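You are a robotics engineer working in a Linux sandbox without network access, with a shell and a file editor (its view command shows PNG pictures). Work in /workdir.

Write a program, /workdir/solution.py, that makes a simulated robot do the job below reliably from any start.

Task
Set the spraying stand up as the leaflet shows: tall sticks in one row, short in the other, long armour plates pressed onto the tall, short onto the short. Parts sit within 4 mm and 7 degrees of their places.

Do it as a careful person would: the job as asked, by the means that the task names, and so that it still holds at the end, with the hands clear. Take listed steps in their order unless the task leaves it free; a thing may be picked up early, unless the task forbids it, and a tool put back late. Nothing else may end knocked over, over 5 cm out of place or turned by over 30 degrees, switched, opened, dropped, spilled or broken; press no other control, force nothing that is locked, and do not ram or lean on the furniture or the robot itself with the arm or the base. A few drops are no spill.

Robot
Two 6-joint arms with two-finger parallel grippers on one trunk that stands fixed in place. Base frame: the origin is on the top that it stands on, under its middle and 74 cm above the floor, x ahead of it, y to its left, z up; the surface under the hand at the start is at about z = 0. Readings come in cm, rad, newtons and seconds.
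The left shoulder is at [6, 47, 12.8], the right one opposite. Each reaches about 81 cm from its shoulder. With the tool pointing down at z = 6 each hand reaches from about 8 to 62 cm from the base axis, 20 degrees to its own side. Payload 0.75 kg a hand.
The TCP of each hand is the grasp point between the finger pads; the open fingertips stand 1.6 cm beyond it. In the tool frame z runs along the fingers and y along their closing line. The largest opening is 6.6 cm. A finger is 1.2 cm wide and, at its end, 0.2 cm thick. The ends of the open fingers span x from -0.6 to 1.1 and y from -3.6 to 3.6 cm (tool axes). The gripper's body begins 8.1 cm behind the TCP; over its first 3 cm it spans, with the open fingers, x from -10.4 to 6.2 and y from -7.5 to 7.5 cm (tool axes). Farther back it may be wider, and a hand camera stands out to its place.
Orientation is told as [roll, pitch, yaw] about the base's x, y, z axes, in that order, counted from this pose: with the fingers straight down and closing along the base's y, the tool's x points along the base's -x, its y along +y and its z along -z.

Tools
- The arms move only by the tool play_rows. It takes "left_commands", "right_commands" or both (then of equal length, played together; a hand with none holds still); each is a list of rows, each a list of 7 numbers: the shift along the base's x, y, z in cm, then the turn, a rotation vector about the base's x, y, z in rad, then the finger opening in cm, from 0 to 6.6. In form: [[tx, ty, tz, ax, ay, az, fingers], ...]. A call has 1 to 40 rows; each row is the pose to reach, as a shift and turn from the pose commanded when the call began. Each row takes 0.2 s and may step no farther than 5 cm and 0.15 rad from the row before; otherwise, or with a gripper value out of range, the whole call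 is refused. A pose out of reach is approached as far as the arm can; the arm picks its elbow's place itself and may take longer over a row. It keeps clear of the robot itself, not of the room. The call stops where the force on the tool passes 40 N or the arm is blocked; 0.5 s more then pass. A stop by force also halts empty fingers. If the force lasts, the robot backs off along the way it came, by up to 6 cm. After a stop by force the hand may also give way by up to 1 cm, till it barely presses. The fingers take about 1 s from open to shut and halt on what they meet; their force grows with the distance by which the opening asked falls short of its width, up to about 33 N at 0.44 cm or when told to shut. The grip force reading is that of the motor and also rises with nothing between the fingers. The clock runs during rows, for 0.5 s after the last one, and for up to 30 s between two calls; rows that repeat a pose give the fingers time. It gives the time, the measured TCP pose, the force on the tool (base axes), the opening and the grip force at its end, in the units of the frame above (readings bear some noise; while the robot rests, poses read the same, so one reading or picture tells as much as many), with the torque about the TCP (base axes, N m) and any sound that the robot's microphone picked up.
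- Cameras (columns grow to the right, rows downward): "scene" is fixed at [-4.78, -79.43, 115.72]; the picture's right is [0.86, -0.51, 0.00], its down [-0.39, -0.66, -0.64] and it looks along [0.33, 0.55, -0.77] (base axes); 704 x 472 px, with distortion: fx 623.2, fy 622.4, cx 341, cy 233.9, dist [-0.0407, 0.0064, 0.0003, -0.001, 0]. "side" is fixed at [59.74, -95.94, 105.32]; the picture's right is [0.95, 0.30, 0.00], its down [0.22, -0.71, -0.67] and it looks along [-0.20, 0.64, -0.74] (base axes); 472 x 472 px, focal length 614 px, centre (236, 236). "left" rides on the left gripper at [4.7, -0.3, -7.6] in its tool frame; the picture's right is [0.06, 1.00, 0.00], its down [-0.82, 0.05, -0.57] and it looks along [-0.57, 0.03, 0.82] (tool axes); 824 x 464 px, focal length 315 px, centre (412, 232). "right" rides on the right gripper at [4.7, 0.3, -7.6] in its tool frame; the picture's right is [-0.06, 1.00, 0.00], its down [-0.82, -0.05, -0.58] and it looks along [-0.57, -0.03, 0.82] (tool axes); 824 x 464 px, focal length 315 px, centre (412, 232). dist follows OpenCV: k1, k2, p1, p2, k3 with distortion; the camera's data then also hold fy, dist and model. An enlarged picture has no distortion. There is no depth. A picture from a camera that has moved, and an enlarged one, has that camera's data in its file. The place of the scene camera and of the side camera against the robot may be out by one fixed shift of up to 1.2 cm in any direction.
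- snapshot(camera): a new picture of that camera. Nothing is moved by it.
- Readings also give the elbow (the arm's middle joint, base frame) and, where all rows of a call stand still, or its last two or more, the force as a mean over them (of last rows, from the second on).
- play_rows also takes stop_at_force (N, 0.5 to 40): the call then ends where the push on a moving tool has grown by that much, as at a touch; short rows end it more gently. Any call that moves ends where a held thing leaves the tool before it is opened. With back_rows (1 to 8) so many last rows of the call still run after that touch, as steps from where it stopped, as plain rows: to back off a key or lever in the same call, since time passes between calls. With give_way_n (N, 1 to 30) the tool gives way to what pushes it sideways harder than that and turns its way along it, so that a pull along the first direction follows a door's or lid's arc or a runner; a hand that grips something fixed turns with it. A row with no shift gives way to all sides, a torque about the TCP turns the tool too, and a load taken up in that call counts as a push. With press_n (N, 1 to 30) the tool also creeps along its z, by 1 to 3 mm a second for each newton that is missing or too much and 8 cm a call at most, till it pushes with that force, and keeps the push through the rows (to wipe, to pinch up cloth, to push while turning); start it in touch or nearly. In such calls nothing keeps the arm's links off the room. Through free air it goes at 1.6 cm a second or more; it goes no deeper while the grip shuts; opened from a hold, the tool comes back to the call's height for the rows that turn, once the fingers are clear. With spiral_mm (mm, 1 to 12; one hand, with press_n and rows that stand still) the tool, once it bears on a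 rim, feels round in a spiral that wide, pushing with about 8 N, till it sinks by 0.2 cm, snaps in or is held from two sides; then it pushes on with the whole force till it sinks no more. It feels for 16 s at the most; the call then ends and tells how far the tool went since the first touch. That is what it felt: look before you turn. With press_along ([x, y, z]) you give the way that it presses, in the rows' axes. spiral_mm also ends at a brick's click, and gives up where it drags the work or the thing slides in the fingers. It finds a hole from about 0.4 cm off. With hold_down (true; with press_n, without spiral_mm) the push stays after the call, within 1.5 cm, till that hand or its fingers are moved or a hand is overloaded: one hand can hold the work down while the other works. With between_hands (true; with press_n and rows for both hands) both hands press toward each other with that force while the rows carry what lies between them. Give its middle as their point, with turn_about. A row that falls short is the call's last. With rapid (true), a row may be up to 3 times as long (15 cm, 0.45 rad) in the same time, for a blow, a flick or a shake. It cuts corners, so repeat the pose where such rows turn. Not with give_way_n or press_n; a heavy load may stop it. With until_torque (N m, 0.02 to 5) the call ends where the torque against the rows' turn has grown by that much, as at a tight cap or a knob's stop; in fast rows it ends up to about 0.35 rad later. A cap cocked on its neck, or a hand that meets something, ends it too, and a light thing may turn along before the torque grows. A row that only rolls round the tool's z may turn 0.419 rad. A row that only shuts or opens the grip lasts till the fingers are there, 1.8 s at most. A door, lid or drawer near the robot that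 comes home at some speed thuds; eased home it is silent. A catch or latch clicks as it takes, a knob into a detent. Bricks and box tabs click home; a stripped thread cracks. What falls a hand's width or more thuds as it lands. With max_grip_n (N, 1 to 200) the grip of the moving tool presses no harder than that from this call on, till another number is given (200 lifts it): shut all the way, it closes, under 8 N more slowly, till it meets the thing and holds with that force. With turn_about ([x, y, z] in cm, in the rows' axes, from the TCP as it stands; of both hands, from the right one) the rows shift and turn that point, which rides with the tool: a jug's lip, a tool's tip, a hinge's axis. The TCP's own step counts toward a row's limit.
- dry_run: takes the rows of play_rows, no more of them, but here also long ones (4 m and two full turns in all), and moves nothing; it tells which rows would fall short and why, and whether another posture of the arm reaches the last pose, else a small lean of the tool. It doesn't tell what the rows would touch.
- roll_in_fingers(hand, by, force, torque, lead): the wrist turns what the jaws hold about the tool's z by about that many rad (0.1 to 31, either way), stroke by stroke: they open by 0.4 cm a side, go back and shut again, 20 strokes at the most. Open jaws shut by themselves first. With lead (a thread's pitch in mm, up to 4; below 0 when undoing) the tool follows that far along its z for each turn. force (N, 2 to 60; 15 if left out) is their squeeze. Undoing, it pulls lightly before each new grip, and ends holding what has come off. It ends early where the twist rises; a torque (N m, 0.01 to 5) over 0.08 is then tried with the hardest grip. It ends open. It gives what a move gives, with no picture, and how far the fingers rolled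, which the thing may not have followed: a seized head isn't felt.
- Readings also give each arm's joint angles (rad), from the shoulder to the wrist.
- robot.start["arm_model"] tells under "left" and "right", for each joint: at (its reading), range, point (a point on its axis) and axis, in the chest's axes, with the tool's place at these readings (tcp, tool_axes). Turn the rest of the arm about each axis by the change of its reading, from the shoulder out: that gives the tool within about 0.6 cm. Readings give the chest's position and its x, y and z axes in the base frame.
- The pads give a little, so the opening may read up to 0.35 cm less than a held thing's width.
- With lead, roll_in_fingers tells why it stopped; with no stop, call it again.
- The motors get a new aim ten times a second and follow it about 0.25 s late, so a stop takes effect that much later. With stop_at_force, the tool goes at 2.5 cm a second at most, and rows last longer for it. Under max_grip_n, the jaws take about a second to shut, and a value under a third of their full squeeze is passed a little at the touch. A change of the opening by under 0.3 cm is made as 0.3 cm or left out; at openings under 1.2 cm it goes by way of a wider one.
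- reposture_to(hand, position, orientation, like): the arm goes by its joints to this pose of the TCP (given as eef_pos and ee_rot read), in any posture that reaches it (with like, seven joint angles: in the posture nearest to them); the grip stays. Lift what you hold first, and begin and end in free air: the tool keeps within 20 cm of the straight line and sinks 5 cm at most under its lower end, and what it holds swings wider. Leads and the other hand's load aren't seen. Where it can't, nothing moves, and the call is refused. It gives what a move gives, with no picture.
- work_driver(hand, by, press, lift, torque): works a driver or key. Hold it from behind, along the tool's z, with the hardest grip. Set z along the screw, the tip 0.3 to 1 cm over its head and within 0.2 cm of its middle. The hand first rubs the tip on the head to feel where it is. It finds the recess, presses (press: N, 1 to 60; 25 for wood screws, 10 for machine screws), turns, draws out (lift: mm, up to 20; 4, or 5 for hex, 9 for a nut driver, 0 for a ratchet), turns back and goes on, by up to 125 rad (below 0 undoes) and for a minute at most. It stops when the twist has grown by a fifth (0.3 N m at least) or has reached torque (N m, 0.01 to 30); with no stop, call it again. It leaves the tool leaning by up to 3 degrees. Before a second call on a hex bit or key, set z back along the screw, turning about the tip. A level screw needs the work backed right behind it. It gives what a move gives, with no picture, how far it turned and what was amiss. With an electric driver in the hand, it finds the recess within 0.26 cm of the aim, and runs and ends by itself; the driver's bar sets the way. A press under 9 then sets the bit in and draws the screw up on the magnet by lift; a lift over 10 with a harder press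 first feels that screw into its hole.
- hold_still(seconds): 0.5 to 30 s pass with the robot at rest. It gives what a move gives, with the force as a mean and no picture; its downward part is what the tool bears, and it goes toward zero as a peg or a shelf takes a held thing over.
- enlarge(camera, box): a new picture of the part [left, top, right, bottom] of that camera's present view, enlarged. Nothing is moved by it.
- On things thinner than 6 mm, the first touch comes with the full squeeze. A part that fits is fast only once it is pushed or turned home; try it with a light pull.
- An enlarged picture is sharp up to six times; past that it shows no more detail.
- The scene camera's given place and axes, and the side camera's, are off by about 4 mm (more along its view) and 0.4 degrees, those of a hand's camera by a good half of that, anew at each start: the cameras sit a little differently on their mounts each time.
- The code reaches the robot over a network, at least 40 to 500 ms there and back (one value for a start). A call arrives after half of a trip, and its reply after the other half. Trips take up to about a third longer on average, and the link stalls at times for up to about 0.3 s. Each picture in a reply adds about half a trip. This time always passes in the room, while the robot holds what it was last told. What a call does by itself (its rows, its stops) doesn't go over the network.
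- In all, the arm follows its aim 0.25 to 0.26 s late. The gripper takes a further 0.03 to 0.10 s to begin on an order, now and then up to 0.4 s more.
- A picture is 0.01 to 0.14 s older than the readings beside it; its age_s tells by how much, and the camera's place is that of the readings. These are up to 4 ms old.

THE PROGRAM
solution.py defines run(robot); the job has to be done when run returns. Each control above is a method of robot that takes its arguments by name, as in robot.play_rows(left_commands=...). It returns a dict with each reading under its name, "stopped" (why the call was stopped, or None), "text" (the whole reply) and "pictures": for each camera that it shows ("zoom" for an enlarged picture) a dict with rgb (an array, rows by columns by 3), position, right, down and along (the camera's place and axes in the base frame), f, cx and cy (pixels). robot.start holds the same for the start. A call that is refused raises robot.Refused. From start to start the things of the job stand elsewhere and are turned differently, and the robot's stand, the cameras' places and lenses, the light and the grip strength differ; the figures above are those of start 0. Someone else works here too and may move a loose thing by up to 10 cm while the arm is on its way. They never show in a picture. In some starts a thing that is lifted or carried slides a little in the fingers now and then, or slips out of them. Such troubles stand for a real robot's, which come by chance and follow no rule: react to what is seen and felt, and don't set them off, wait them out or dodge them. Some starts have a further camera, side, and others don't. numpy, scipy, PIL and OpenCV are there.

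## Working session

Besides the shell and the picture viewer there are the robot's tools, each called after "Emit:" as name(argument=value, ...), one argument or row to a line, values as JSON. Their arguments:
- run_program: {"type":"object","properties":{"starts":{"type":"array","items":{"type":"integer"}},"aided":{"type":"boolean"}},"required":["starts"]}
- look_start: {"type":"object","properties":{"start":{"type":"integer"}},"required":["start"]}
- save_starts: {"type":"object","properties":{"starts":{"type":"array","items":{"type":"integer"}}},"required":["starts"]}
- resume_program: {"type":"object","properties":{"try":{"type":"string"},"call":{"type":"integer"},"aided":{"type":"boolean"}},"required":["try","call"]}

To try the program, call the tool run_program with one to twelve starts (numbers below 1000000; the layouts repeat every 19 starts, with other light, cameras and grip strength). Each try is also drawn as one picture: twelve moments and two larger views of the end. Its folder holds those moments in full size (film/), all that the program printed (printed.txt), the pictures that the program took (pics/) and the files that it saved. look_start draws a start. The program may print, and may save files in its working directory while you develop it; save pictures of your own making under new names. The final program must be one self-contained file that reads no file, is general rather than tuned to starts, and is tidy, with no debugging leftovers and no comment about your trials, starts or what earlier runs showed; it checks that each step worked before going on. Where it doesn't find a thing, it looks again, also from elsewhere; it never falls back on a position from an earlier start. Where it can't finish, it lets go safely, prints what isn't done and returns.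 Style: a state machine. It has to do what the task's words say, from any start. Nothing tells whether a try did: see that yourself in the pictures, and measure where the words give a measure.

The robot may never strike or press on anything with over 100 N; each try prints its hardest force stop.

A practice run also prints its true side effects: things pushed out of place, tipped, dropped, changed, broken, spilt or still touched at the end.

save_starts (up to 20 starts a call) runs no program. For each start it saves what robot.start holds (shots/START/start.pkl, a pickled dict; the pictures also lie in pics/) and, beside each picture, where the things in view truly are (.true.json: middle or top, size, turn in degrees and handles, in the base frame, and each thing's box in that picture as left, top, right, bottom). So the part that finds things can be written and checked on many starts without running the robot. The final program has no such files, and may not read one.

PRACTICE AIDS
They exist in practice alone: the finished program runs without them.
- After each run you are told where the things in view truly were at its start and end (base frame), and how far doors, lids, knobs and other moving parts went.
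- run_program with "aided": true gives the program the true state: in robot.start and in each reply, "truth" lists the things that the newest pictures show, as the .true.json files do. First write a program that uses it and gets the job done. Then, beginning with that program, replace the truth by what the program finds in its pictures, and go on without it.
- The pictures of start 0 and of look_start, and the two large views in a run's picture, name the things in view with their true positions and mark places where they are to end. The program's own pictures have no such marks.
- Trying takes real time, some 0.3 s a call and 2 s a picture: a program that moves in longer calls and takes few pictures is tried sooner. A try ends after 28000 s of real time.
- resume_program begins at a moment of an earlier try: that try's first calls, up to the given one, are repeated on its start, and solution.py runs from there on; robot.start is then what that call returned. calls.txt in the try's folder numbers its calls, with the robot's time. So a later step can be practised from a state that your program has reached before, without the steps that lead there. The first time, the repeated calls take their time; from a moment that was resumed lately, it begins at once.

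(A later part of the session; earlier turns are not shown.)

```bash
cd /workdir; ls; wc -l src/*.py; cat dev/build.sh; ls dev
```

```text
__pycache__
dev
pics
runs
shots
solution.py
src
src_016
src_018
src_019
start0
v
   137 src/10_head.py
   116 src/20_kin.py
   211 src/25_arm.py
   224 src/30_view.py
   173 src/40_locate.py
   368 src/50_things.py
   333 src/60_world.py
   309 src/70_plan.py
    92 src/80_hold.py
   483 src/90_job.py
  2446 total
#!/bin/bash
cd /workdir; cat src/*.py > dev/lib.py; cat src/*.py "$@" > solution.py; python3 -m py_compile solution.py
a1.py
a10.py
a11.py
a12.py
a13.py
a14.py
a15.py
a16.py
a17.py
a18.py
a19.py
a2.py
a20.py
a21.py
a22.py
a3.py
a4.py
a5.py
a6.py
a7.py
a8.py
a9.py
b1.py
b2.py
b3.py
b4.py
b5.py
b6.py
b7.py
base.py
build.sh
c1.py
c10.py
c11.py
c12.py
c13.py
c2.py
c3.py
c4.py
c5.py
c6.py
c7.py
c8.py
c9.py
d1.py
d2.py
d3.py
d4.py
d5.py
d6.py
d7.py
dbg.py
e1.py
e2.py
e3.py
e4.py
ed.py
ed1.py
f1.py
f2.py
f3.py
f4.py
f5.py
f6.py
f7.py
fault.py
g1.py
g2.py
g3.py
g4.py
g5.py
h1.py
h2.py
lib.py
lv.py
m1.py
stop.py
t1.py
ut.py
x0.py
x1.py
x1r.py
x2r.py
x3r.py
x_self.py
zz.py
```

```bash
cd /workdir; cat src/10_head.py src/25_arm.py
```

```text
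"""Sets up the spraying stand: tall sticks, long plates, short sticks, short plates.

The arms are calibrated as they work, from what the hand cameras see of the
mat's grid and the stand's rings. Every part is located, picked, measured in
the fingers, put in its place and then checked in a new picture.
Lengths are in cm, angles in rad; poses are 4 x 4 matrices in the base frame.
"""
import copy
import enum
import itertools
from dataclasses import dataclass, field

import cv2
import numpy as np
from numpy.linalg import inv
from scipy.ndimage import gaussian_filter1d
from scipy.optimize import least_squares
from scipy.spatial.transform import Rotation

DEG = np.pi / 180
PIXEL_CENTRE = 0.5
EX, EY, EZ = np.eye(3)
CORNERS = np.array(list(itertools.product((-1, 1), repeat=3)))

# Sizes of the things on the table.
MAT_HALF = np.array([15.0, 40.0])
MAT_TOP = 0.8
GRID_STEP = 5.0
GRID_MARGIN = 2.0
LABEL = np.array([[x, y, MAT_TOP] for x in (-15.1, -13.2) for y in (21.5, 37.7)])
STAND_HALF = np.array([5.8, 11.3])
STAND_TOP = 3.2
HOLE_PITCH = 5.4
RING_RADIUS = 0.78
RACK_HALF = np.array([1.8, 10.0, 0.95])
RACK_TOP = 2.7
RACK_HOLES = np.array([[0, y, RACK_HALF[2]] for y in (-7.5, -2.5, 2.5, 7.5)])
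LEAFLET_WIDTH, LEAFLET_LENGTH, LEAFLET_SLOPE = 42.5, 28.0, 56 * DEG
HOLES = np.array([[row * HOLE_PITCH / 2, col * HOLE_PITCH / 2, STAND_TOP]
                  for row in (1, -1) for col in (-3, -1, 1, 3)])


class Trouble(Exception):
    """A step did not work; the state machine decides what to do about it."""


# ---------------------------------------------------------------- geometry

def unit(v):
    v = np.asarray(v, float)
    return v / np.maximum(np.linalg.norm(v, axis=-1, keepdims=True), 1e-12)


def rot(vector):
    return Rotation.from_rotvec(vector).as_matrix()


def rotvec(matrix):
    return Rotation.from_matrix(matrix).as_rotvec()


def pose(position=(0, 0, 0), rotation=None):
    T = np.eye(4)
    T[:3, 3] = position
    if rotation is not None:
        T[:3, :3] = rotation
    return T


def flat_pose(x, y, yaw, z=0.0):
    return pose((x, y, z), rot(EZ * yaw))


def apply(T, points):
    return np.asarray(points, float) @ T[:3, :3].T + T[:3, 3]


def shifted(T, shift):
    T = np.array(T)
    T[..., :3, 3] += shift
    return T


def backed(T, distance):
    """Tool poses drawn back along their fingers."""
    return shifted(T, -distance * T[..., :3, 2])


def nudged(T, step):
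    """T shifted by step[:3] and turned by step[3:], both in its own axes."""
    return T @ pose(step[:3], rot(step[3:]))


def offset(A, B):
    """The step that nudges A onto B."""
    D = inv(A) @ B
    return np.r_[D[:3, 3], rotvec(D[:3, :3])]


def is_near(A, B, distance, angle):
    step = offset(A, B)
    return np.linalg.norm(step[:3]) < distance and np.linalg.norm(step[3:]) < angle


def angle_between(a, b):
    return float(np.arccos(np.clip(unit(a) @ unit(b), -1, 1)))


def angle_about(axis, a, b):
    """Signed angle about axis from a to b; a and b may be stacks of vectors."""
    a = a - (a @ axis)[..., None] * axis
    b = b - (b @ axis)[..., None] * axis
    return np.arctan2(np.cross(a, b) @ axis, np.sum(a * b, -1))


def wrap(angle):
    return (angle + np.pi) % (2 * np.pi) - np.pi


def ramp(value, low, high):
    return np.clip((value - low) / (high - low), 0, 1)


def orthonormal(columns):
    u, _, v = np.linalg.svd(np.array(columns, float).T)
    return u @ v


def camera_pose(picture):
    return pose(picture["position"], orthonormal([picture[key] for key in ("right", "down", "along")]))


def tool_rotation(yaw, lean=0.0):
    """Fingers down, then leant towards the heading yaw; the camera trails behind."""
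    return rot(EZ * yaw) @ rot(-EY * lean) @ np.diag([-1.0, 1.0, -1.0])


# -------------------------------------------------------------------- arms

WIDE_OPEN = 6.6
FINGER_TIP = 1.65
# Cross-sections of a finger in tool axes: z, x from, x to, gap behind the pad, thickness.
FINGER = np.array([[FINGER_TIP, -0.35, 0.7, 0.0, 0.2], [0.0, -1.0, 0.95, 0.05, 0.9], [-2.0, -2.0, 1.45, 0.2, 1.8],
                   [-4.6, -3.2, 2.5, 0.4, 2.7], [-5.6, -3.0, 2.4, 0.4, 2.7]])
# Balls that cover the rest of the hand, in tool axes: x, y, z, radius.
HAND_BODY = np.array([[x, y, -8.6, 1.7] for x in (-1.4, 1.4) for y in np.linspace(-6.3, 6.3, 8)]
                     + [[4.8, y, -8.7, 1.9] for y in (-0.7, 0.7)] + [[3.2, 0, -11.0, 2.2]]
                     + [[x, 0, -11.7, 3.0] for x in (-4.5, -7.3, -10.0)]
                     + [[0, y, -12.0, 3.3] for y in (-2, 2)] + [[0, 0, -16.0, 3.5], [0, 0, -20.0, 4.0]])


def finger_corners(opening, side, sections=FINGER):
    return np.array([[x, side * (opening / 2 + y), z]
                     for z, x0, x1, y0, y1 in sections for x in (x0, x1) for y in (y0, y1)])


def finger_skin():
    """Small balls spread over the surface of the shut finger on the +y side."""
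    balls = []
    for z in (FINGER_TIP, 1.0, 0.3, -0.5, -1.3, -2.2, -3.3, -4.6, -6.2):
        x0, x1, y0, y1 = (np.interp(-z, -FINGER[:, 0], FINGER[:, k]) for k in range(1, 5))
        balls += [[x, y, z, 0.2 * ramp(-z, 0, 4)]
                  for x in np.linspace(x0, x1, int((x1 - x0) / 1.3) + 2) for y in (y0, y1)]
    return np.array(balls)


FINGER_SKIN = finger_skin()


def hand_balls(opening):
    finger = FINGER_SKIN + [0, opening / 2, 0, 0]
    return np.vstack([finger, finger * [1, -1, 1, 1], HAND_BODY])


class Arm:
    """One arm: where its hand truly is, and moves that allow for the joints' friction and give."""
    FRICTION = np.array([2.5, 10.5, 7.5, 3.0, 3.0, 2.5]) * 1e-3
    STICKING = np.array([0, 1, 1, 0, 0, 0])
    STIFFNESS = np.array([90, 280, 340, 60, 220, 50]) * 100.0

    def __init__(self, robot, name, calibration):
        self.robot, self.name, self.calibration = robot, name, calibration
        start = robot.start
        self.kin = Kinematics(start["arm_model"][name], np.array(start["chest position"]))
        self.side = np.sign(self.kin.shoulder[1])
        self.grip = WIDE_OPEN
        self.snaps = self.looks = 0
        self.read(start)
        self.eye = inv(self.kin.forward(self.q)) @ camera_pose(start["pictures"][name])
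        self.command = self.q_seen = self.q

    def read(self, reply):
        angles = Rotation.from_euler("xyz", reply[self.name + "_ee_rot"]).as_matrix()
        q = self.kin.inverse(pose(reply[self.name + "_eef_pos"], angles @ tool_rotation(0)))
        joints = np.array(reply[self.name + "_joint angles"])[Kinematics.MOVING]
        self.q = (q + joints) / 2 if np.all(np.abs(q - joints) < 0.02) else joints
        self.opening = reply[self.name + "_opening"]
        self.snaps += "snap" in str(reply.get("heard", ""))

    def read_camera(self, camera):
        """Takes the joints' state from a picture's camera pose, and averages the camera's place on the hand."""
        self.looks += 1
        if self.looks < 6:
            self.eye = nudged(self.eye, offset(self.eye, inv(self.kin.forward(self.q)) @ camera) / (self.looks + 1))
        q = self.kin.inverse(camera @ inv(self.eye))
        self.q = q if np.all(np.abs(q - self.q) < 0.02) else self.q
        self.calibration.forget_play(self.name, self.q - self.q_seen)
        self.q_seen = self.q

    def _bias(self, q, errors):
        C = Calibration
        return errors[..., C.OFFSET] + errors[..., C.PLAY] + errors[..., C.SAG] * self.kin.gravity_arms(q)

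    def tool_at(self, q, errors=None):
        """The true tool pose at these joint readings."""
        errors = self.calibration.errors(self.name) if errors is None else errors
        T = self.kin.forward(q + self._bias(q, errors))
        T[..., :3, 3] += errors[..., Calibration.BASE]
        return T

    def camera_in_tool(self, errors=None):
        errors = self.calibration.errors(self.name) if errors is None else errors
        return nudged(self.eye, errors[Calibration.EYE])

    @property
    def tool(self):
        return self.tool_at(self.q)

    def joints_for(self, T):
        """The joint readings at which the tool truly has the poses T."""
        errors = self.calibration.errors(self.name)
        q = self.kin.inverse(shifted(np.asarray(T), -errors[Calibration.BASE]))
        return q - self._bias(q - errors[Calibration.OFFSET], errors)

    def bones(self, q):
        """The true tool poses, and the places of shoulder, elbow and wrist."""
        errors = self.calibration.errors(self.name)
        tools, points, _ = self.kin.chain(q + self._bias(q, errors))
        return shifted(tools, errors[Calibration.BASE]), points[..., [1, 2, 4], :] + errors[Calibration.BASE]

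    def play(self, commands):
        """Sends joint commands as rows; returns why the call stopped, or None."""
        origin, poses = self.kin.forward(self.command), self.kin.forward(commands)
        rows = np.c_[poses[:, :3, 3] - origin[:3, 3], rotvec(poses[:, :3, :3] @ origin[:3, :3].T),
                     np.full(len(poses), self.grip)]
        reply = self.robot.play_rows(**{self.name + "_commands": rows.tolist()})
        self.read(reply)
        stopped = reply["stopped"] or next((reply[key] for key in reply if "out of reach" in key), None)
        self.command = self.q if stopped else commands[-1]
        return stopped

    def run(self, commands):
        for part in np.array_split(np.array(commands), -(-len(commands) // 22)):
            stopped = self.play(part)
            if stopped:
                raise Trouble(f"the {self.name} arm was stopped: {stopped}")

    def _eased(self, a, b, speed):
        """Joint commands from a to b, gentle at both ends and within the limits of a row."""
        poses = self.kin.forward(np.linspace(a, b, 21))
        shift = np.linalg.norm(np.diff(poses[:, :3, 3], axis=0), axis=1).max() * 20
        turn = np.linalg.norm(rotvec(poses[1:, :3, :3] @ poses[:-1, :3, :3].swapaxes(1, 2)), axis=1).max() * 20
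        count = max(1, int(np.ceil(max(shift / speed, turn / 0.135))))
        pace = np.ones(1) if count == 1 else np.r_[0.5, np.ones(count - 1), 0.5]
        return list(a + (np.cumsum(pace) / pace.sum())[:, None] * (b - a))

    def move(self, waypoints, speed=4.0):
        """Moves through joint waypoints, each command leading its goal by the joint's friction."""
        if not np.all(np.isfinite(waypoints)):
            raise Trouble(f"a pose is out of the {self.name} arm's reach")
        start = q = self.q
        lead, commands = self.command - q, []
        for goal in waypoints:
            command = q + lead
            lead = lead + (np.sign(goal - q) * self.FRICTION - lead) * ramp(np.abs(goal - q), 0.0008, 0.003)
            commands += self._eased(command, goal + lead, speed)
            q = goal
        lead = lead * self.STICKING
        self.run(commands + commands[-1:] + [q + lead])
        lag = np.clip(self.command - self.q, -self.FRICTION, self.FRICTION)
        self.command = self.q + np.where(np.abs(q - start) > 0.015, lead, lag)

    def glide(self, T, speed=1.5):
        """Moves the tool straight to the pose T."""
        start, way = self.tool, offset(self.tool, T)
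        count = int(np.ceil(max(np.linalg.norm(way[:3]) / 1.5, np.linalg.norm(way[3:]) / 0.1, 1)))
        self.move(self.joints_for([nudged(start, way * k / count) for k in range(1, count + 1)]), speed)

    def _levers(self, point):
        """How a point of the tool moves with each joint."""
        tool, pivots, axes = self.kin.chain(self.q)
        return np.cross(axes, apply(tool, point) - pivots).T

    def _sidestep(self, point, target):
        """The change, in the joints that stick least, that brings a point of the tool plumb over target."""
        ease = np.array([1.0, 0.0, 0.0, 1.5, 2.0, 0.0])
        J = self._levers(point)[:2] * ease
        return ease * (J.T @ np.linalg.solve(J @ J.T + 9 * np.eye(2), (target - apply(self.tool, point))[:2]))

    def trim(self, point, target, tolerance=0.1):
        for _ in range(3):
            if np.linalg.norm((target - apply(self.tool, point))[:2]) > tolerance:
                self.move([self.q + self._sidestep(point, target)], speed=1.0)

    def creep(self, point, target, stride=0.5):
        """Takes a point of the tool up or down to target in short steps that keep it plumb; stops if held up."""
        way, stalls = np.sign(target[2] - apply(self.tool, point)[2]), 0
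        while stalls < 2:
            height = apply(self.tool, point)[2]
            left = way * (target[2] - height)
            if left < 0.12:
                break
            step = left / np.ceil(left / stride)
            here, there = self.joints_for([self.tool, shifted(self.tool, way * step * EZ)])
            self.move([self.q + there - here + 0.8 * self._sidestep(point, target)], speed=0.6)
            stalls += way * (apply(self.tool, point)[2] - height) < 0.3 * step

    def settle(self, T, point, speed=1.0):
        """Glides to the pose T and brings a point of the tool to its place there; returns the miss."""
        target = apply(T, point)
        for _ in range(2):
            self.glide(T, speed)
            if abs(apply(self.tool, point)[2] - target[2]) < 0.12:
                break
        self.trim(point, target)
        return np.linalg.norm(apply(self.tool, point) - target)

    def push(self, point, height, forces):
        """Presses a point of the tool down on something about so high, by each force in turn, and keeps it plumb."""
        tool, start, levers = self.kin.forward(self.q), apply(self.tool, point), self._levers(point)
        aside, drop = np.zeros(2), min(height - start[2], 0)
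        for force in forces:
            give = -levers[2] * force / self.STIFFNESS
            command = (self.kin.inverse(shifted(tool, np.r_[aside, drop]))
                       + give + np.tanh(give / self.FRICTION) * self.FRICTION)
            self.run([(command + self.command) / 2, command, command])
            yield force
            gone = apply(self.tool, point) - start
            aside, drop = aside - 0.5 * gone[:2], gone[2]

    def relax(self):
        self.run(self._eased(self.command, self.q, 1.5))

        self.grip = float(min(opening, WIDE_OPEN))
        self.run([self.command] * 3)
```

```bash
cd /workdir; cat src/90_job.py
```

```text
# -------------------------------------------------------- the state machine

class State(enum.Enum):
    ORIENT = "calibrate the arms and find the fixtures"
    CHOOSE = "decide which part goes where next"
    SEARCH = "look for parts that are not accounted for"
    APPROACH = "hover over the part and measure it"
    GRIP = "close the fingers on the part"
    CARRY = "bring the part over its place"
    ALIGN = "line the part up just above its place"
    INSERT = "put a stick into its hole"
    PRESS = "press a plate onto its stick"
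    SET_DOWN = "lay a part on the mat"
    LAY_ASIDE = "get rid of a part that is held badly"
    RELEASE = "let go and draw back"
    CHECK = "see that the part is where it was put"
    THUMB = "press a stiff plate home with the shut fingers"
    TURN = "turn a mounted plate into line"
    INSPECT = "look over the whole stand"
    RECOVER = "get clear after a step went wrong"
    FINISH = "park the arms and report"


class Job:
    # Tool poses for the first looks, for the left arm: offset from the mat's middle, yaw and lean in degrees.
    SURVEY = [((0, 37, 25), -90, -10), ((-8, 25, 22), 0, -15), ((-10, 20, 20), -180, -5),
              ((4, 17, 20), -70, 5), ((-6, 22, 17), -45, 20), ((6, 32, 20), 40, 0)]
    MAX_TROUBLES, MAX_SEARCHES, MAX_INSPECTIONS, MAX_STATES = 40, 14, 16, 1200
    MAX_FAILURES = 5
    SKEW_TOLERANCE = 3.5 * DEG

    def __init__(self, robot):
        self.robot = robot
        self.random = np.random.default_rng(0)
        self.balance = {name: white_balance(picture["rgb"]) for name, picture in robot.start["pictures"].items()}
        self.world = self.locator = self.arm = None
        self.leg = self.hold = self.place = self.goal = None
        self.twist, self.opening = np.eye(4), WIDE_OPEN
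        self.troubles = self.searches = self.inspections = 0
        self.cleared, self.inspected = set(), set()

    def run(self):
        state = State.ORIENT
        for _ in range(self.MAX_STATES):
            state = self.step(state)
            if state is State.FINISH or self.troubles > self.MAX_TROUBLES:
                break
        if self.hold:
            self.step(State.LAY_ASIDE)
        self.step(State.FINISH)

    def step(self, state):
        try:
            return getattr(self, state.name.lower())()
        except (Trouble, self.robot.Refused) as trouble:
            print(f"Could not {state.value}: {trouble}")
            self.troubles += 1
            return State.FINISH if state is State.ORIENT else State.RECOVER

    # Looking and moving

    def look(self):
        name = self.arm.name
        picture = self.robot.snapshot(camera=name)["pictures"][name]
        if self.balance[name] is None:
            self.balance[name] = white_balance(picture["rgb"])
        view = View(picture, self.balance["scene"] if self.balance[name] is None else self.balance[name])
        view.marks = self.locator.locate(self.arm, view)
        return view

    def try_travel(self, T, opening=None):
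        """Takes the tool to the pose T, if there is a free way; empty fingers open so far."""
        arm = self.arm
        balls = self.hold.balls() if self.hold else hand_balls(max(arm.opening, opening))
        waypoints = Room(self.world, arm).path(arm.joints_for(T), balls)
        if waypoints is not None:
            arm.grip = arm.grip if self.hold else opening
            arm.move(waypoints)
        return waypoints is not None

    def travel(self, T, opening=None):
        if not self.try_travel(T, opening):
            raise Trouble(f"there is no free way for the {self.arm.name} arm")

    def park(self):
        self.travel(pose(self.arm.kin.shoulder + (27, 0, 11), tool_rotation(0, 10 * DEG)), self.arm.grip)

    def use(self, arm):
        """Makes this arm the one at work; the other one waits at its own side."""
        if self.arm not in (None, arm):
            self.park()
        self.arm = arm

    def look_at(self, points, weights):
        vantage = find_vantage(self.world, points, weights, self.arm, self.random)
        if vantage is None:
            raise Trouble("no arm can get a view")
        self.use(vantage[0])
        self.travel(vantage[1], WIDE_OPEN)
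        return self.look()

    def survey(self, arm, jitter):
        self.use(arm)
        views = []
        for shift, yaw, lean in self.SURVEY:
            position = self.world.mat[:3, 3] + np.multiply(shift, (1, arm.side, 1))
            position[:2] += self.random.uniform(-jitter, jitter, 2)
            self.travel(pose(position, tool_rotation(yaw * arm.side * DEG, lean * DEG)), WIDE_OPEN)
            views.append(self.look())
        return [view for view in views if view.marks]

    def find_racks_and_leaflet(self, views):
        """Seeks them in these views; tells whether both racks are known now."""
        world = self.world
        for kind in (TALL_STICK, SHORT_STICK):
            rack = None if kind in world.racks else find_rack(views, world.mat, kind)
            if rack is not None:
                world.add_rack(kind, rack, views)
        world.leaflet = find_leaflet(views, world.mat)
        return len(world.racks) == 2

    def measure_hold(self):
        view = self.look()
        if self.hold.lost or not self.hold.measure(view, self.world):
            raise Trouble(f"the {self.hold.kind.name} does not show in the fingers")
        return view

    def place_pose(self):
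        """The pose in which the held part is to be let go."""
        return (self.world.seat(*self.place.mount) if self.place.mount else self.place.T) @ self.twist

    def over_place(self, height):
        """The point so far above where the held part's foot is to end."""
        return apply(self.place_pose(), (height - self.hold.kind.half[2]) * EZ)

    def miss(self):
        """How far the held part's foot is beside its place, and how far above it."""
        gap = apply(self.arm.tool, self.hold.foot) - self.over_place(0)
        return np.linalg.norm(gap[:2]), gap[2]

    def reach_mounted(self, T):
        """Hovers over the mounted plate in question as if it had the pose T; returns the leg that grips it so."""
        part = self.world.mounted[self.place.mount]
        part.failures += 1
        self.inspected.clear()
        self.leg = leg = find_handle(self.world, part, T)
        if leg is None:
            raise Trouble(f"the {part.kind.name} is out of reach")
        self.use(leg.arm)
        self.travel(backed(T @ leg.grasp, BACK_OFF), leg.opening)
        self.look()
        return leg

    # Choosing

    def blocked_later(self):
        """A leg that moves a plate from where the growing rows would wall it in, or None."""
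        world, later = self.world, copy.copy(self.world)
        stand = Solids([(world.calibration.stand, (*STAND_HALF, STAND_TOP))])
        for part in world.loose:
            kind, earlier = part.kind, list(STEPS)[:list(STEPS).index(part.kind)]
            pending = {place.mount: Part(other, place.T) for other in earlier for place in world.open_places(other)}
            if isinstance(kind, Stick) or not pending or part in self.cleared or stand.distance(part.centre) > 5.9:
                continue
            later.loose = [other for other in world.loose if other.kind not in earlier]
            later.mounted = {**world.mounted, **pending}
            now, then = (Planner(state, kind, [part]).route(state.resting_places(kind), direct=True)
                         for state in (world, later))
            if now and (then is None or then.cost > now.cost + 1.5) and part.failures < 3:
                return Planner(world, kind, [part]).route(world.resting_places(kind, upright=True)) or now
            self.cleared.add(part)
        return None

    def next_leg(self, kind):
        """The next leg towards the place that is begun or, else, the one that is hardest to fill."""
        world = self.world
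        parts = [part for part in world.loose if part.kind is kind and part.failures < self.MAX_FAILURES]
        planner = Planner(world, kind, parts)
        places = [place for place in world.open_places(kind) if world.is_free(kind, place.T)]
        for choice in ([place for place in places if place.mount == self.goal], places):
            routes = [(leg, place) for place in choice for leg in [planner.route([place])] if leg]
            if routes:
                leg, place = max(routes, key=lambda route: route[0].cost)
                self.goal = place.mount
                return leg
        for part in world.loose:
            if not all(world.is_free(kind, place.T, only=part) for place in world.open_places(kind)):
                return Planner(world, part.kind, [part]).route(world.resting_places(part.kind))
        return None

    def touch_up(self):
        """The state that sets right a mounted plate which is not home or not in line, or None."""
        for mount, part in self.world.mounted.items():
            if isinstance(part.kind, Plate) and part.failures < self.MAX_FAILURES:
                self.place = Place(self.world.seat(*mount), mount=mount)
                if not part.home and part.failures < self.MAX_FAILURES - 1:
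                    return State.THUMB
                if abs(self.world.skew(mount)) > self.SKEW_TOLERANCE:
                    return State.TURN
        return None

    # States

    def orient(self):
        pictures = self.robot.start["pictures"]
        fixed = [name for name in ("scene", "side") if self.balance.get(name) is not None]
        mat = find_mat([View(pictures[name], self.balance[name]) for name in fixed]) if fixed else None
        if mat is None:
            raise Trouble("the mat does not show")
        calibration = Calibration(("left", "right"), np.r_[mat[:2, 3], 0])
        arms = [Arm(self.robot, name, calibration) for name in ("left", "right")]
        self.world, self.locator, self.arm = World(calibration, mat, arms), Locator(calibration, mat), arms[1]
        views = {arm: [] for arm in arms}
        for turn, arm in enumerate(3 * arms):
            views[arm] = views[arm][-3:] + self.survey(arm, 3.0 * (turn > 1))
            seen = sum(views.values(), [])
            stand = find_stand(seen, mat) if seen and not self.locator.stand_known else None
            if stand is not None:
                calibration.x[:3], self.locator.stand_known = stand, True
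            if self.locator.stand_known and min(map(len, views.values())) >= 3 and self.find_racks_and_leaflet(seen):
                self.world.suspect()
                for view in seen:
                    self.world.scan(view)
                return State.CHOOSE
        raise Trouble("the stand or a rack of sticks does not show")

    def choose(self):
        world, self.leg = self.world, None
        kind = next((kind for kind in STEPS if world.open_places(kind)), None)
        state = self.touch_up()
        if state or kind is None:
            return state or State.INSPECT
        if any(world.missing(kind) > 0 for kind in STEPS) and self.searches < self.MAX_SEARCHES:
            return State.SEARCH
        self.leg = self.blocked_later() or self.next_leg(kind)
        if self.leg is None:
            self.searches, self.troubles = 0, self.troubles + 5
            world.loose = [part for part in world.loose if part.kind is not kind]
            world.suspect()
            raise Trouble(f"no {kind.name} is in sight and in reach")
        return State.APPROACH

    def search(self):
        world = self.world
        self.searches += 1
        doubtful = [part.centre + 0.7 * EZ for part in world.loose if isinstance(part.kind, Plate)
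                    and max((sight.scale_at(part.centre) for sight in part.sights), default=0) < 12]
        world.scan(self.look_at(np.vstack([world.cells, *doubtful]), np.r_[world.unseen + 1e-6, [3.0] * len(doubtful)]))
        if all(world.missing(kind) <= 0 for kind in STEPS):
            self.searches = 0
        return State.CHOOSE

    def approach(self):
        leg, world = self.leg, self.world
        part, kind = leg.part, leg.part.kind
        part.failures += 0.4
        self.inspected.clear()
        self.use(leg.arm)
        for _ in range(3):
            hover = backed(part.T @ leg.grasp, BACK_OFF)
            self.travel(hover, leg.opening)
            view = self.look()
            if not world.study(part, view):
                world.forget(part)
            world.scan(view)
            leg.opening = Room(world, self.arm, part).opening_for(part.T @ leg.grasp, leg.width)
            if part not in world.loose or part.kind is not kind or leg.opening is None:
                break
            if is_near(hover, backed(part.T @ leg.grasp, BACK_OFF), 1.0, 8 * DEG):
                return State.GRIP
        return State.CHOOSE

    def grip(self):
        leg, arm, part = self.leg, self.arm, self.leg.part
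        part.failures += 0.6
        arm.grip, before = leg.opening, part.T
        arm.glide(backed(part.T @ leg.grasp, 2.2))
        if not self.world.study(part, self.look()) or not is_near(before, part.T, 0.6, 10 * DEG):
            raise Trouble(f"the {part.kind.name} is not where it was")
        if arm.settle(part.T @ leg.grasp, Hold.PADS[:3, 3]) > 0.5:
            raise Trouble(f"the fingers do not get down to the {part.kind.name}")
        hold = Hold(arm, part, leg.width)
        arm.set_grip(0)
        if not leg.width - 0.45 < arm.opening < leg.width + 0.6:
            raise Trouble(f"the fingers closed to {arm.opening} cm on a {part.kind.name}")
        self.hold, self.place, self.twist = hold, leg.place, np.eye(4)
        self.world.loose.remove(part)
        if isinstance(part.kind, Stick) and part.upright:
            arm.creep(hold.pinch, part.centre * [1, 1, 0] + (apply(arm.tool, hold.pinch)[2] + 1.2) * EZ, stride=0.65)
        arm.glide(shifted(arm.tool, (part.centre[2] + LIFT - apply(arm.tool, hold.T[:3, 3])[2]) * EZ), speed=1.0)
        return State.CARRY

    def carry(self):
        hold, world = self.hold, self.world
        hold.attempts += 1
        if hold.attempts > 9:
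            return State.LAY_ASIDE
        self.measure_hold()
        room, grasps = Room(world, self.arm), Grasps([(inv(hold.T), hold.width, 0.0, hold.firm)])
        places = []
        if hold.attempts <= 6:
            places = [self.place] + (world.open_places(hold.kind) if self.place.mount else [])
        for place in places + world.resting_places(hold.kind):
            on_mat = not (place.mount or place.in_hole)
            reach = Reach([room], hold.kind, place, grasps, hold.kind.SETTLING if on_mat else (0,))
            reach.check(0, 0)
            if np.isfinite(reach.best[0, 0]) and world.is_ready(hold.kind, place):
                chosen, self.opening = reach.choices[0, 0]
                self.place, self.twist = place, inv(place.T) @ chosen
                if self.try_travel(shifted(chosen @ inv(hold.T), LIFT * EZ)):
                    return State.ALIGN
        return State.LAY_ASIDE

    def align(self):
        hold, arm, place = self.hold, self.arm, self.place
        before = hold.T
        self.world.scan(self.measure_hold())
        if not is_near(before, hold.T, 0.8, 8 * DEG) or not self.world.is_ready(hold.kind, place):
            return State.CARRY
        if not (place.mount or place.in_hole):
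            return State.SET_DOWN
        if np.linalg.norm(offset(self.place_pose(), arm.tool @ hold.T)[3:]) > 2 * DEG or self.miss()[0] > 0.5:
            arm.glide(shifted(self.place_pose() @ inv(hold.T), (LIFT - 0.3) * EZ), speed=1.0)
        stick = isinstance(hold.kind, Stick)
        arm.creep(hold.foot, self.over_place(0.4 + (Stick.PEG if stick else Stick.PIN)), stride=0.7)
        for _ in range(3):
            self.measure_hold()
            if self.miss()[0] < 0.17:
                return State.INSERT if stick else State.PRESS
            arm.trim(hold.foot, self.over_place(0))
        raise Trouble(f"the {hold.kind.name} does not come over its place")

    def insert(self):
        """Once the peg is well in its hole it is never drawn out again: askew, it would lift the stand."""
        hold, arm = self.hold, self.arm
        self.world.calibration.loosen_stand()
        arm.creep(hold.foot, self.over_place(Stick.PEG - 0.8))
        self.measure_hold()
        aside, height = self.miss()
        if aside > 0.4 or height > Stick.PEG - 0.35:
            raise Trouble(f"the {hold.kind.name} misses its hole")
        arm.creep(hold.pinch, self.over_place(np.linalg.norm(hold.pinch - hold.foot)))
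        return State.RELEASE

    def press(self):
        """The push begins firmly: a plate that bears lightly on its pin can rattle the stand."""
        hold, arm = self.hold, self.arm
        self.world.calibration.loosen_stand()
        snaps = arm.snaps
        arm.creep(hold.foot, self.over_place(0.75))
        if self.miss()[1] < Stick.PIN:
            for _ in arm.push(hold.foot, self.over_place(0.25)[2], (9, 12, 15, 18, 20, 22, 24, 26)):
                if arm.snaps > snaps or not -0.45 < self.miss()[1] < 0.65:
                    break
            arm.relax()
        hold.part.home = arm.snaps > snaps
        if not hold.part.home:
            self.measure_hold()
            if self.miss()[1] < -0.8:
                self.world.strike_off((hold.kind.stick, self.place.mount[1]))
            if not is_near(arm.tool @ hold.T, self.place_pose(), 0.5, 10 * DEG):
                raise Trouble(f"the {hold.kind.name} does not go onto its pin")
        return State.RELEASE

    def set_down(self):
        self.arm.settle(shifted(self.place_pose() @ inv(self.hold.T), 0.08 * EZ), self.hold.T[:3, 3])
        return State.RELEASE

    def lay_aside(self):
        arm, hold = self.arm, self.hold
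        tool = next((tool for tool in find_drops(self.world, hold) if self.try_travel(shifted(tool, LIFT * EZ))), None)
        self.look()
        if tool is None:
            room = Room(self.world, arm)
            falls = np.arange(0, 30, 0.2)
            gaps = np.minimum(*room.gaps(arm.joints_for([shifted(arm.tool, -fall * EZ) for fall in falls]), hold.balls()))
            tool = shifted(arm.tool, -falls[np.argmin(gaps > 0.2)] * EZ)
        arm.settle(tool, hold.T[:3, 3])
        arm.set_grip(arm.opening + 1.5)
        self.hold, self.searches = None, 0
        self.world.suspect(apply(arm.tool, hold.T[:3, 3]))
        arm.glide(backed(arm.tool, BACK_OFF))
        self.world.scan(self.look())
        return State.CHOOSE

    def release(self):
        arm, part, place = self.arm, self.hold.part, self.place
        arm.set_grip(self.opening)
        self.hold = self.leg = None
        part.T, part.sights, part.failures, part.failed_grasps = place.T, [], 0, []
        if place.mount:
            self.world.mounted[place.mount] = part
        else:
            self.world.loose.append(part)
        arm.glide(backed(arm.tool, BACK_OFF))
        return State.CHECK

    def check(self):
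        view = self.look()
        if self.place.mount:
            self.world.verify(self.place.mount, view)
        self.world.scan(view)
        return State.CHOOSE

    def thumb(self):
        leg = self.reach_mounted(self.place.T)
        arm, part, seat, snaps = self.arm, leg.part, self.world.seat(*self.place.mount), self.arm.snaps
        arm.set_grip(0)
        tool, top = seat @ leg.grasp, apply(seat, part.kind.half * EZ)
        tip = min(finger_corners(0, 1, FINGER[:1])[::2], key=lambda corner: apply(tool, corner)[2])
        arm.glide(shifted(tool, top + 1.4 * EZ - apply(tool, tip)), speed=1.0)
        arm.trim(tip, top)
        arm.creep(tip, top + 0.6 * EZ)
        if np.linalg.norm((apply(arm.tool, tip) - top)[:2]) > 0.35:
            raise Trouble(f"the fingers do not come over the {part.kind.name}")
        for _ in arm.push(tip, top[2] + 0.2, range(8, 37, 4)):
            if arm.snaps > snaps or apply(arm.tool, tip)[2] < top[2] - 0.6:
                break
        arm.relax()
        part.home = arm.snaps > snaps
        arm.glide(shifted(backed(arm.tool, BACK_OFF - 2), EZ))
        arm.set_grip(WIDE_OPEN)
        return State.CHECK

    def turn(self):
        """Fingers that shut on a plate's sides turn it, with its stick, into line with themselves."""
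        mount = self.place.mount
        skew = self.world.skew(mount)
        twist = flat_pose(0, 0, skew - np.clip(skew, -20 * DEG, 20 * DEG))
        leg = self.reach_mounted(self.place.T @ twist)
        arm, aim = self.arm, self.world.seat(*mount) @ twist
        arm.glide(backed(aim @ leg.grasp, 2.2))
        if arm.settle(aim @ leg.grasp, Hold.PADS[:3, 3]) > 0.3:
            raise Trouble(f"the fingers do not get round the {leg.part.kind.name}")
        arm.set_grip(0)
        arm.set_grip(leg.opening)
        leg.part.T = aim
        arm.glide(backed(arm.tool, BACK_OFF))
        return State.CHECK

    def inspect(self):
        world = self.world
        waiting = [mount for mount in world.mounted if isinstance(mount[0], Plate) and mount not in self.inspected]
        if not waiting or self.inspections >= self.MAX_INSPECTIONS:
            return State.FINISH
        self.inspections += 1
        view = self.look_at(np.array([world.seat(*mount)[:3, 3] + 0.8 * EZ for mount in waiting]), np.ones(len(waiting)))
        self.inspected.update(mount for mount in waiting if world.verify(mount, view))
        return State.CHOOSE

    def recover(self):
        arm, hold = self.arm, self.hold
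        if hold and not hold.lost:
            aside, height = self.miss()
            if aside < 2 and height < LIFT - 0.5:
                arm.creep(hold.foot, apply(arm.tool, hold.foot) + (LIFT - max(height, 0)) * EZ)
            return State.CARRY
        if hold:
            self.hold, self.searches = None, 0
            self.world.suspect(arm.tool[:3, 3])
        elif self.leg:
            self.leg.part.failed_grasps.append((self.leg.arm, self.leg.part.T @ self.leg.grasp))
        arm.set_grip(max(arm.opening + 1.0, 3.0))
        if np.minimum(*Room(self.world, arm).gaps(arm.q, hand_balls(arm.opening))) < 1.5:
            arm.glide(backed(arm.tool, 4.0))
        self.world.scan(self.look())
        return State.CHOOSE

    def finish(self):
        mounted = self.world.mounted if self.world else {}
        undone = [f"{kind.name} {hole % 4 + 1}" for kind, holes in STEPS.items() for hole in holes
                  if (kind, hole) not in mounted or (isinstance(kind, Plate) and not (
                      mounted[kind, hole].home and abs(self.world.skew((kind, hole))) < 7 * DEG))]
        print("Not done: " + ", ".join(undone) if undone else "The stand is set up.")
        if self.arm:
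            self.park()
        return State.FINISH


def run(robot):
    Job(robot).run()
```

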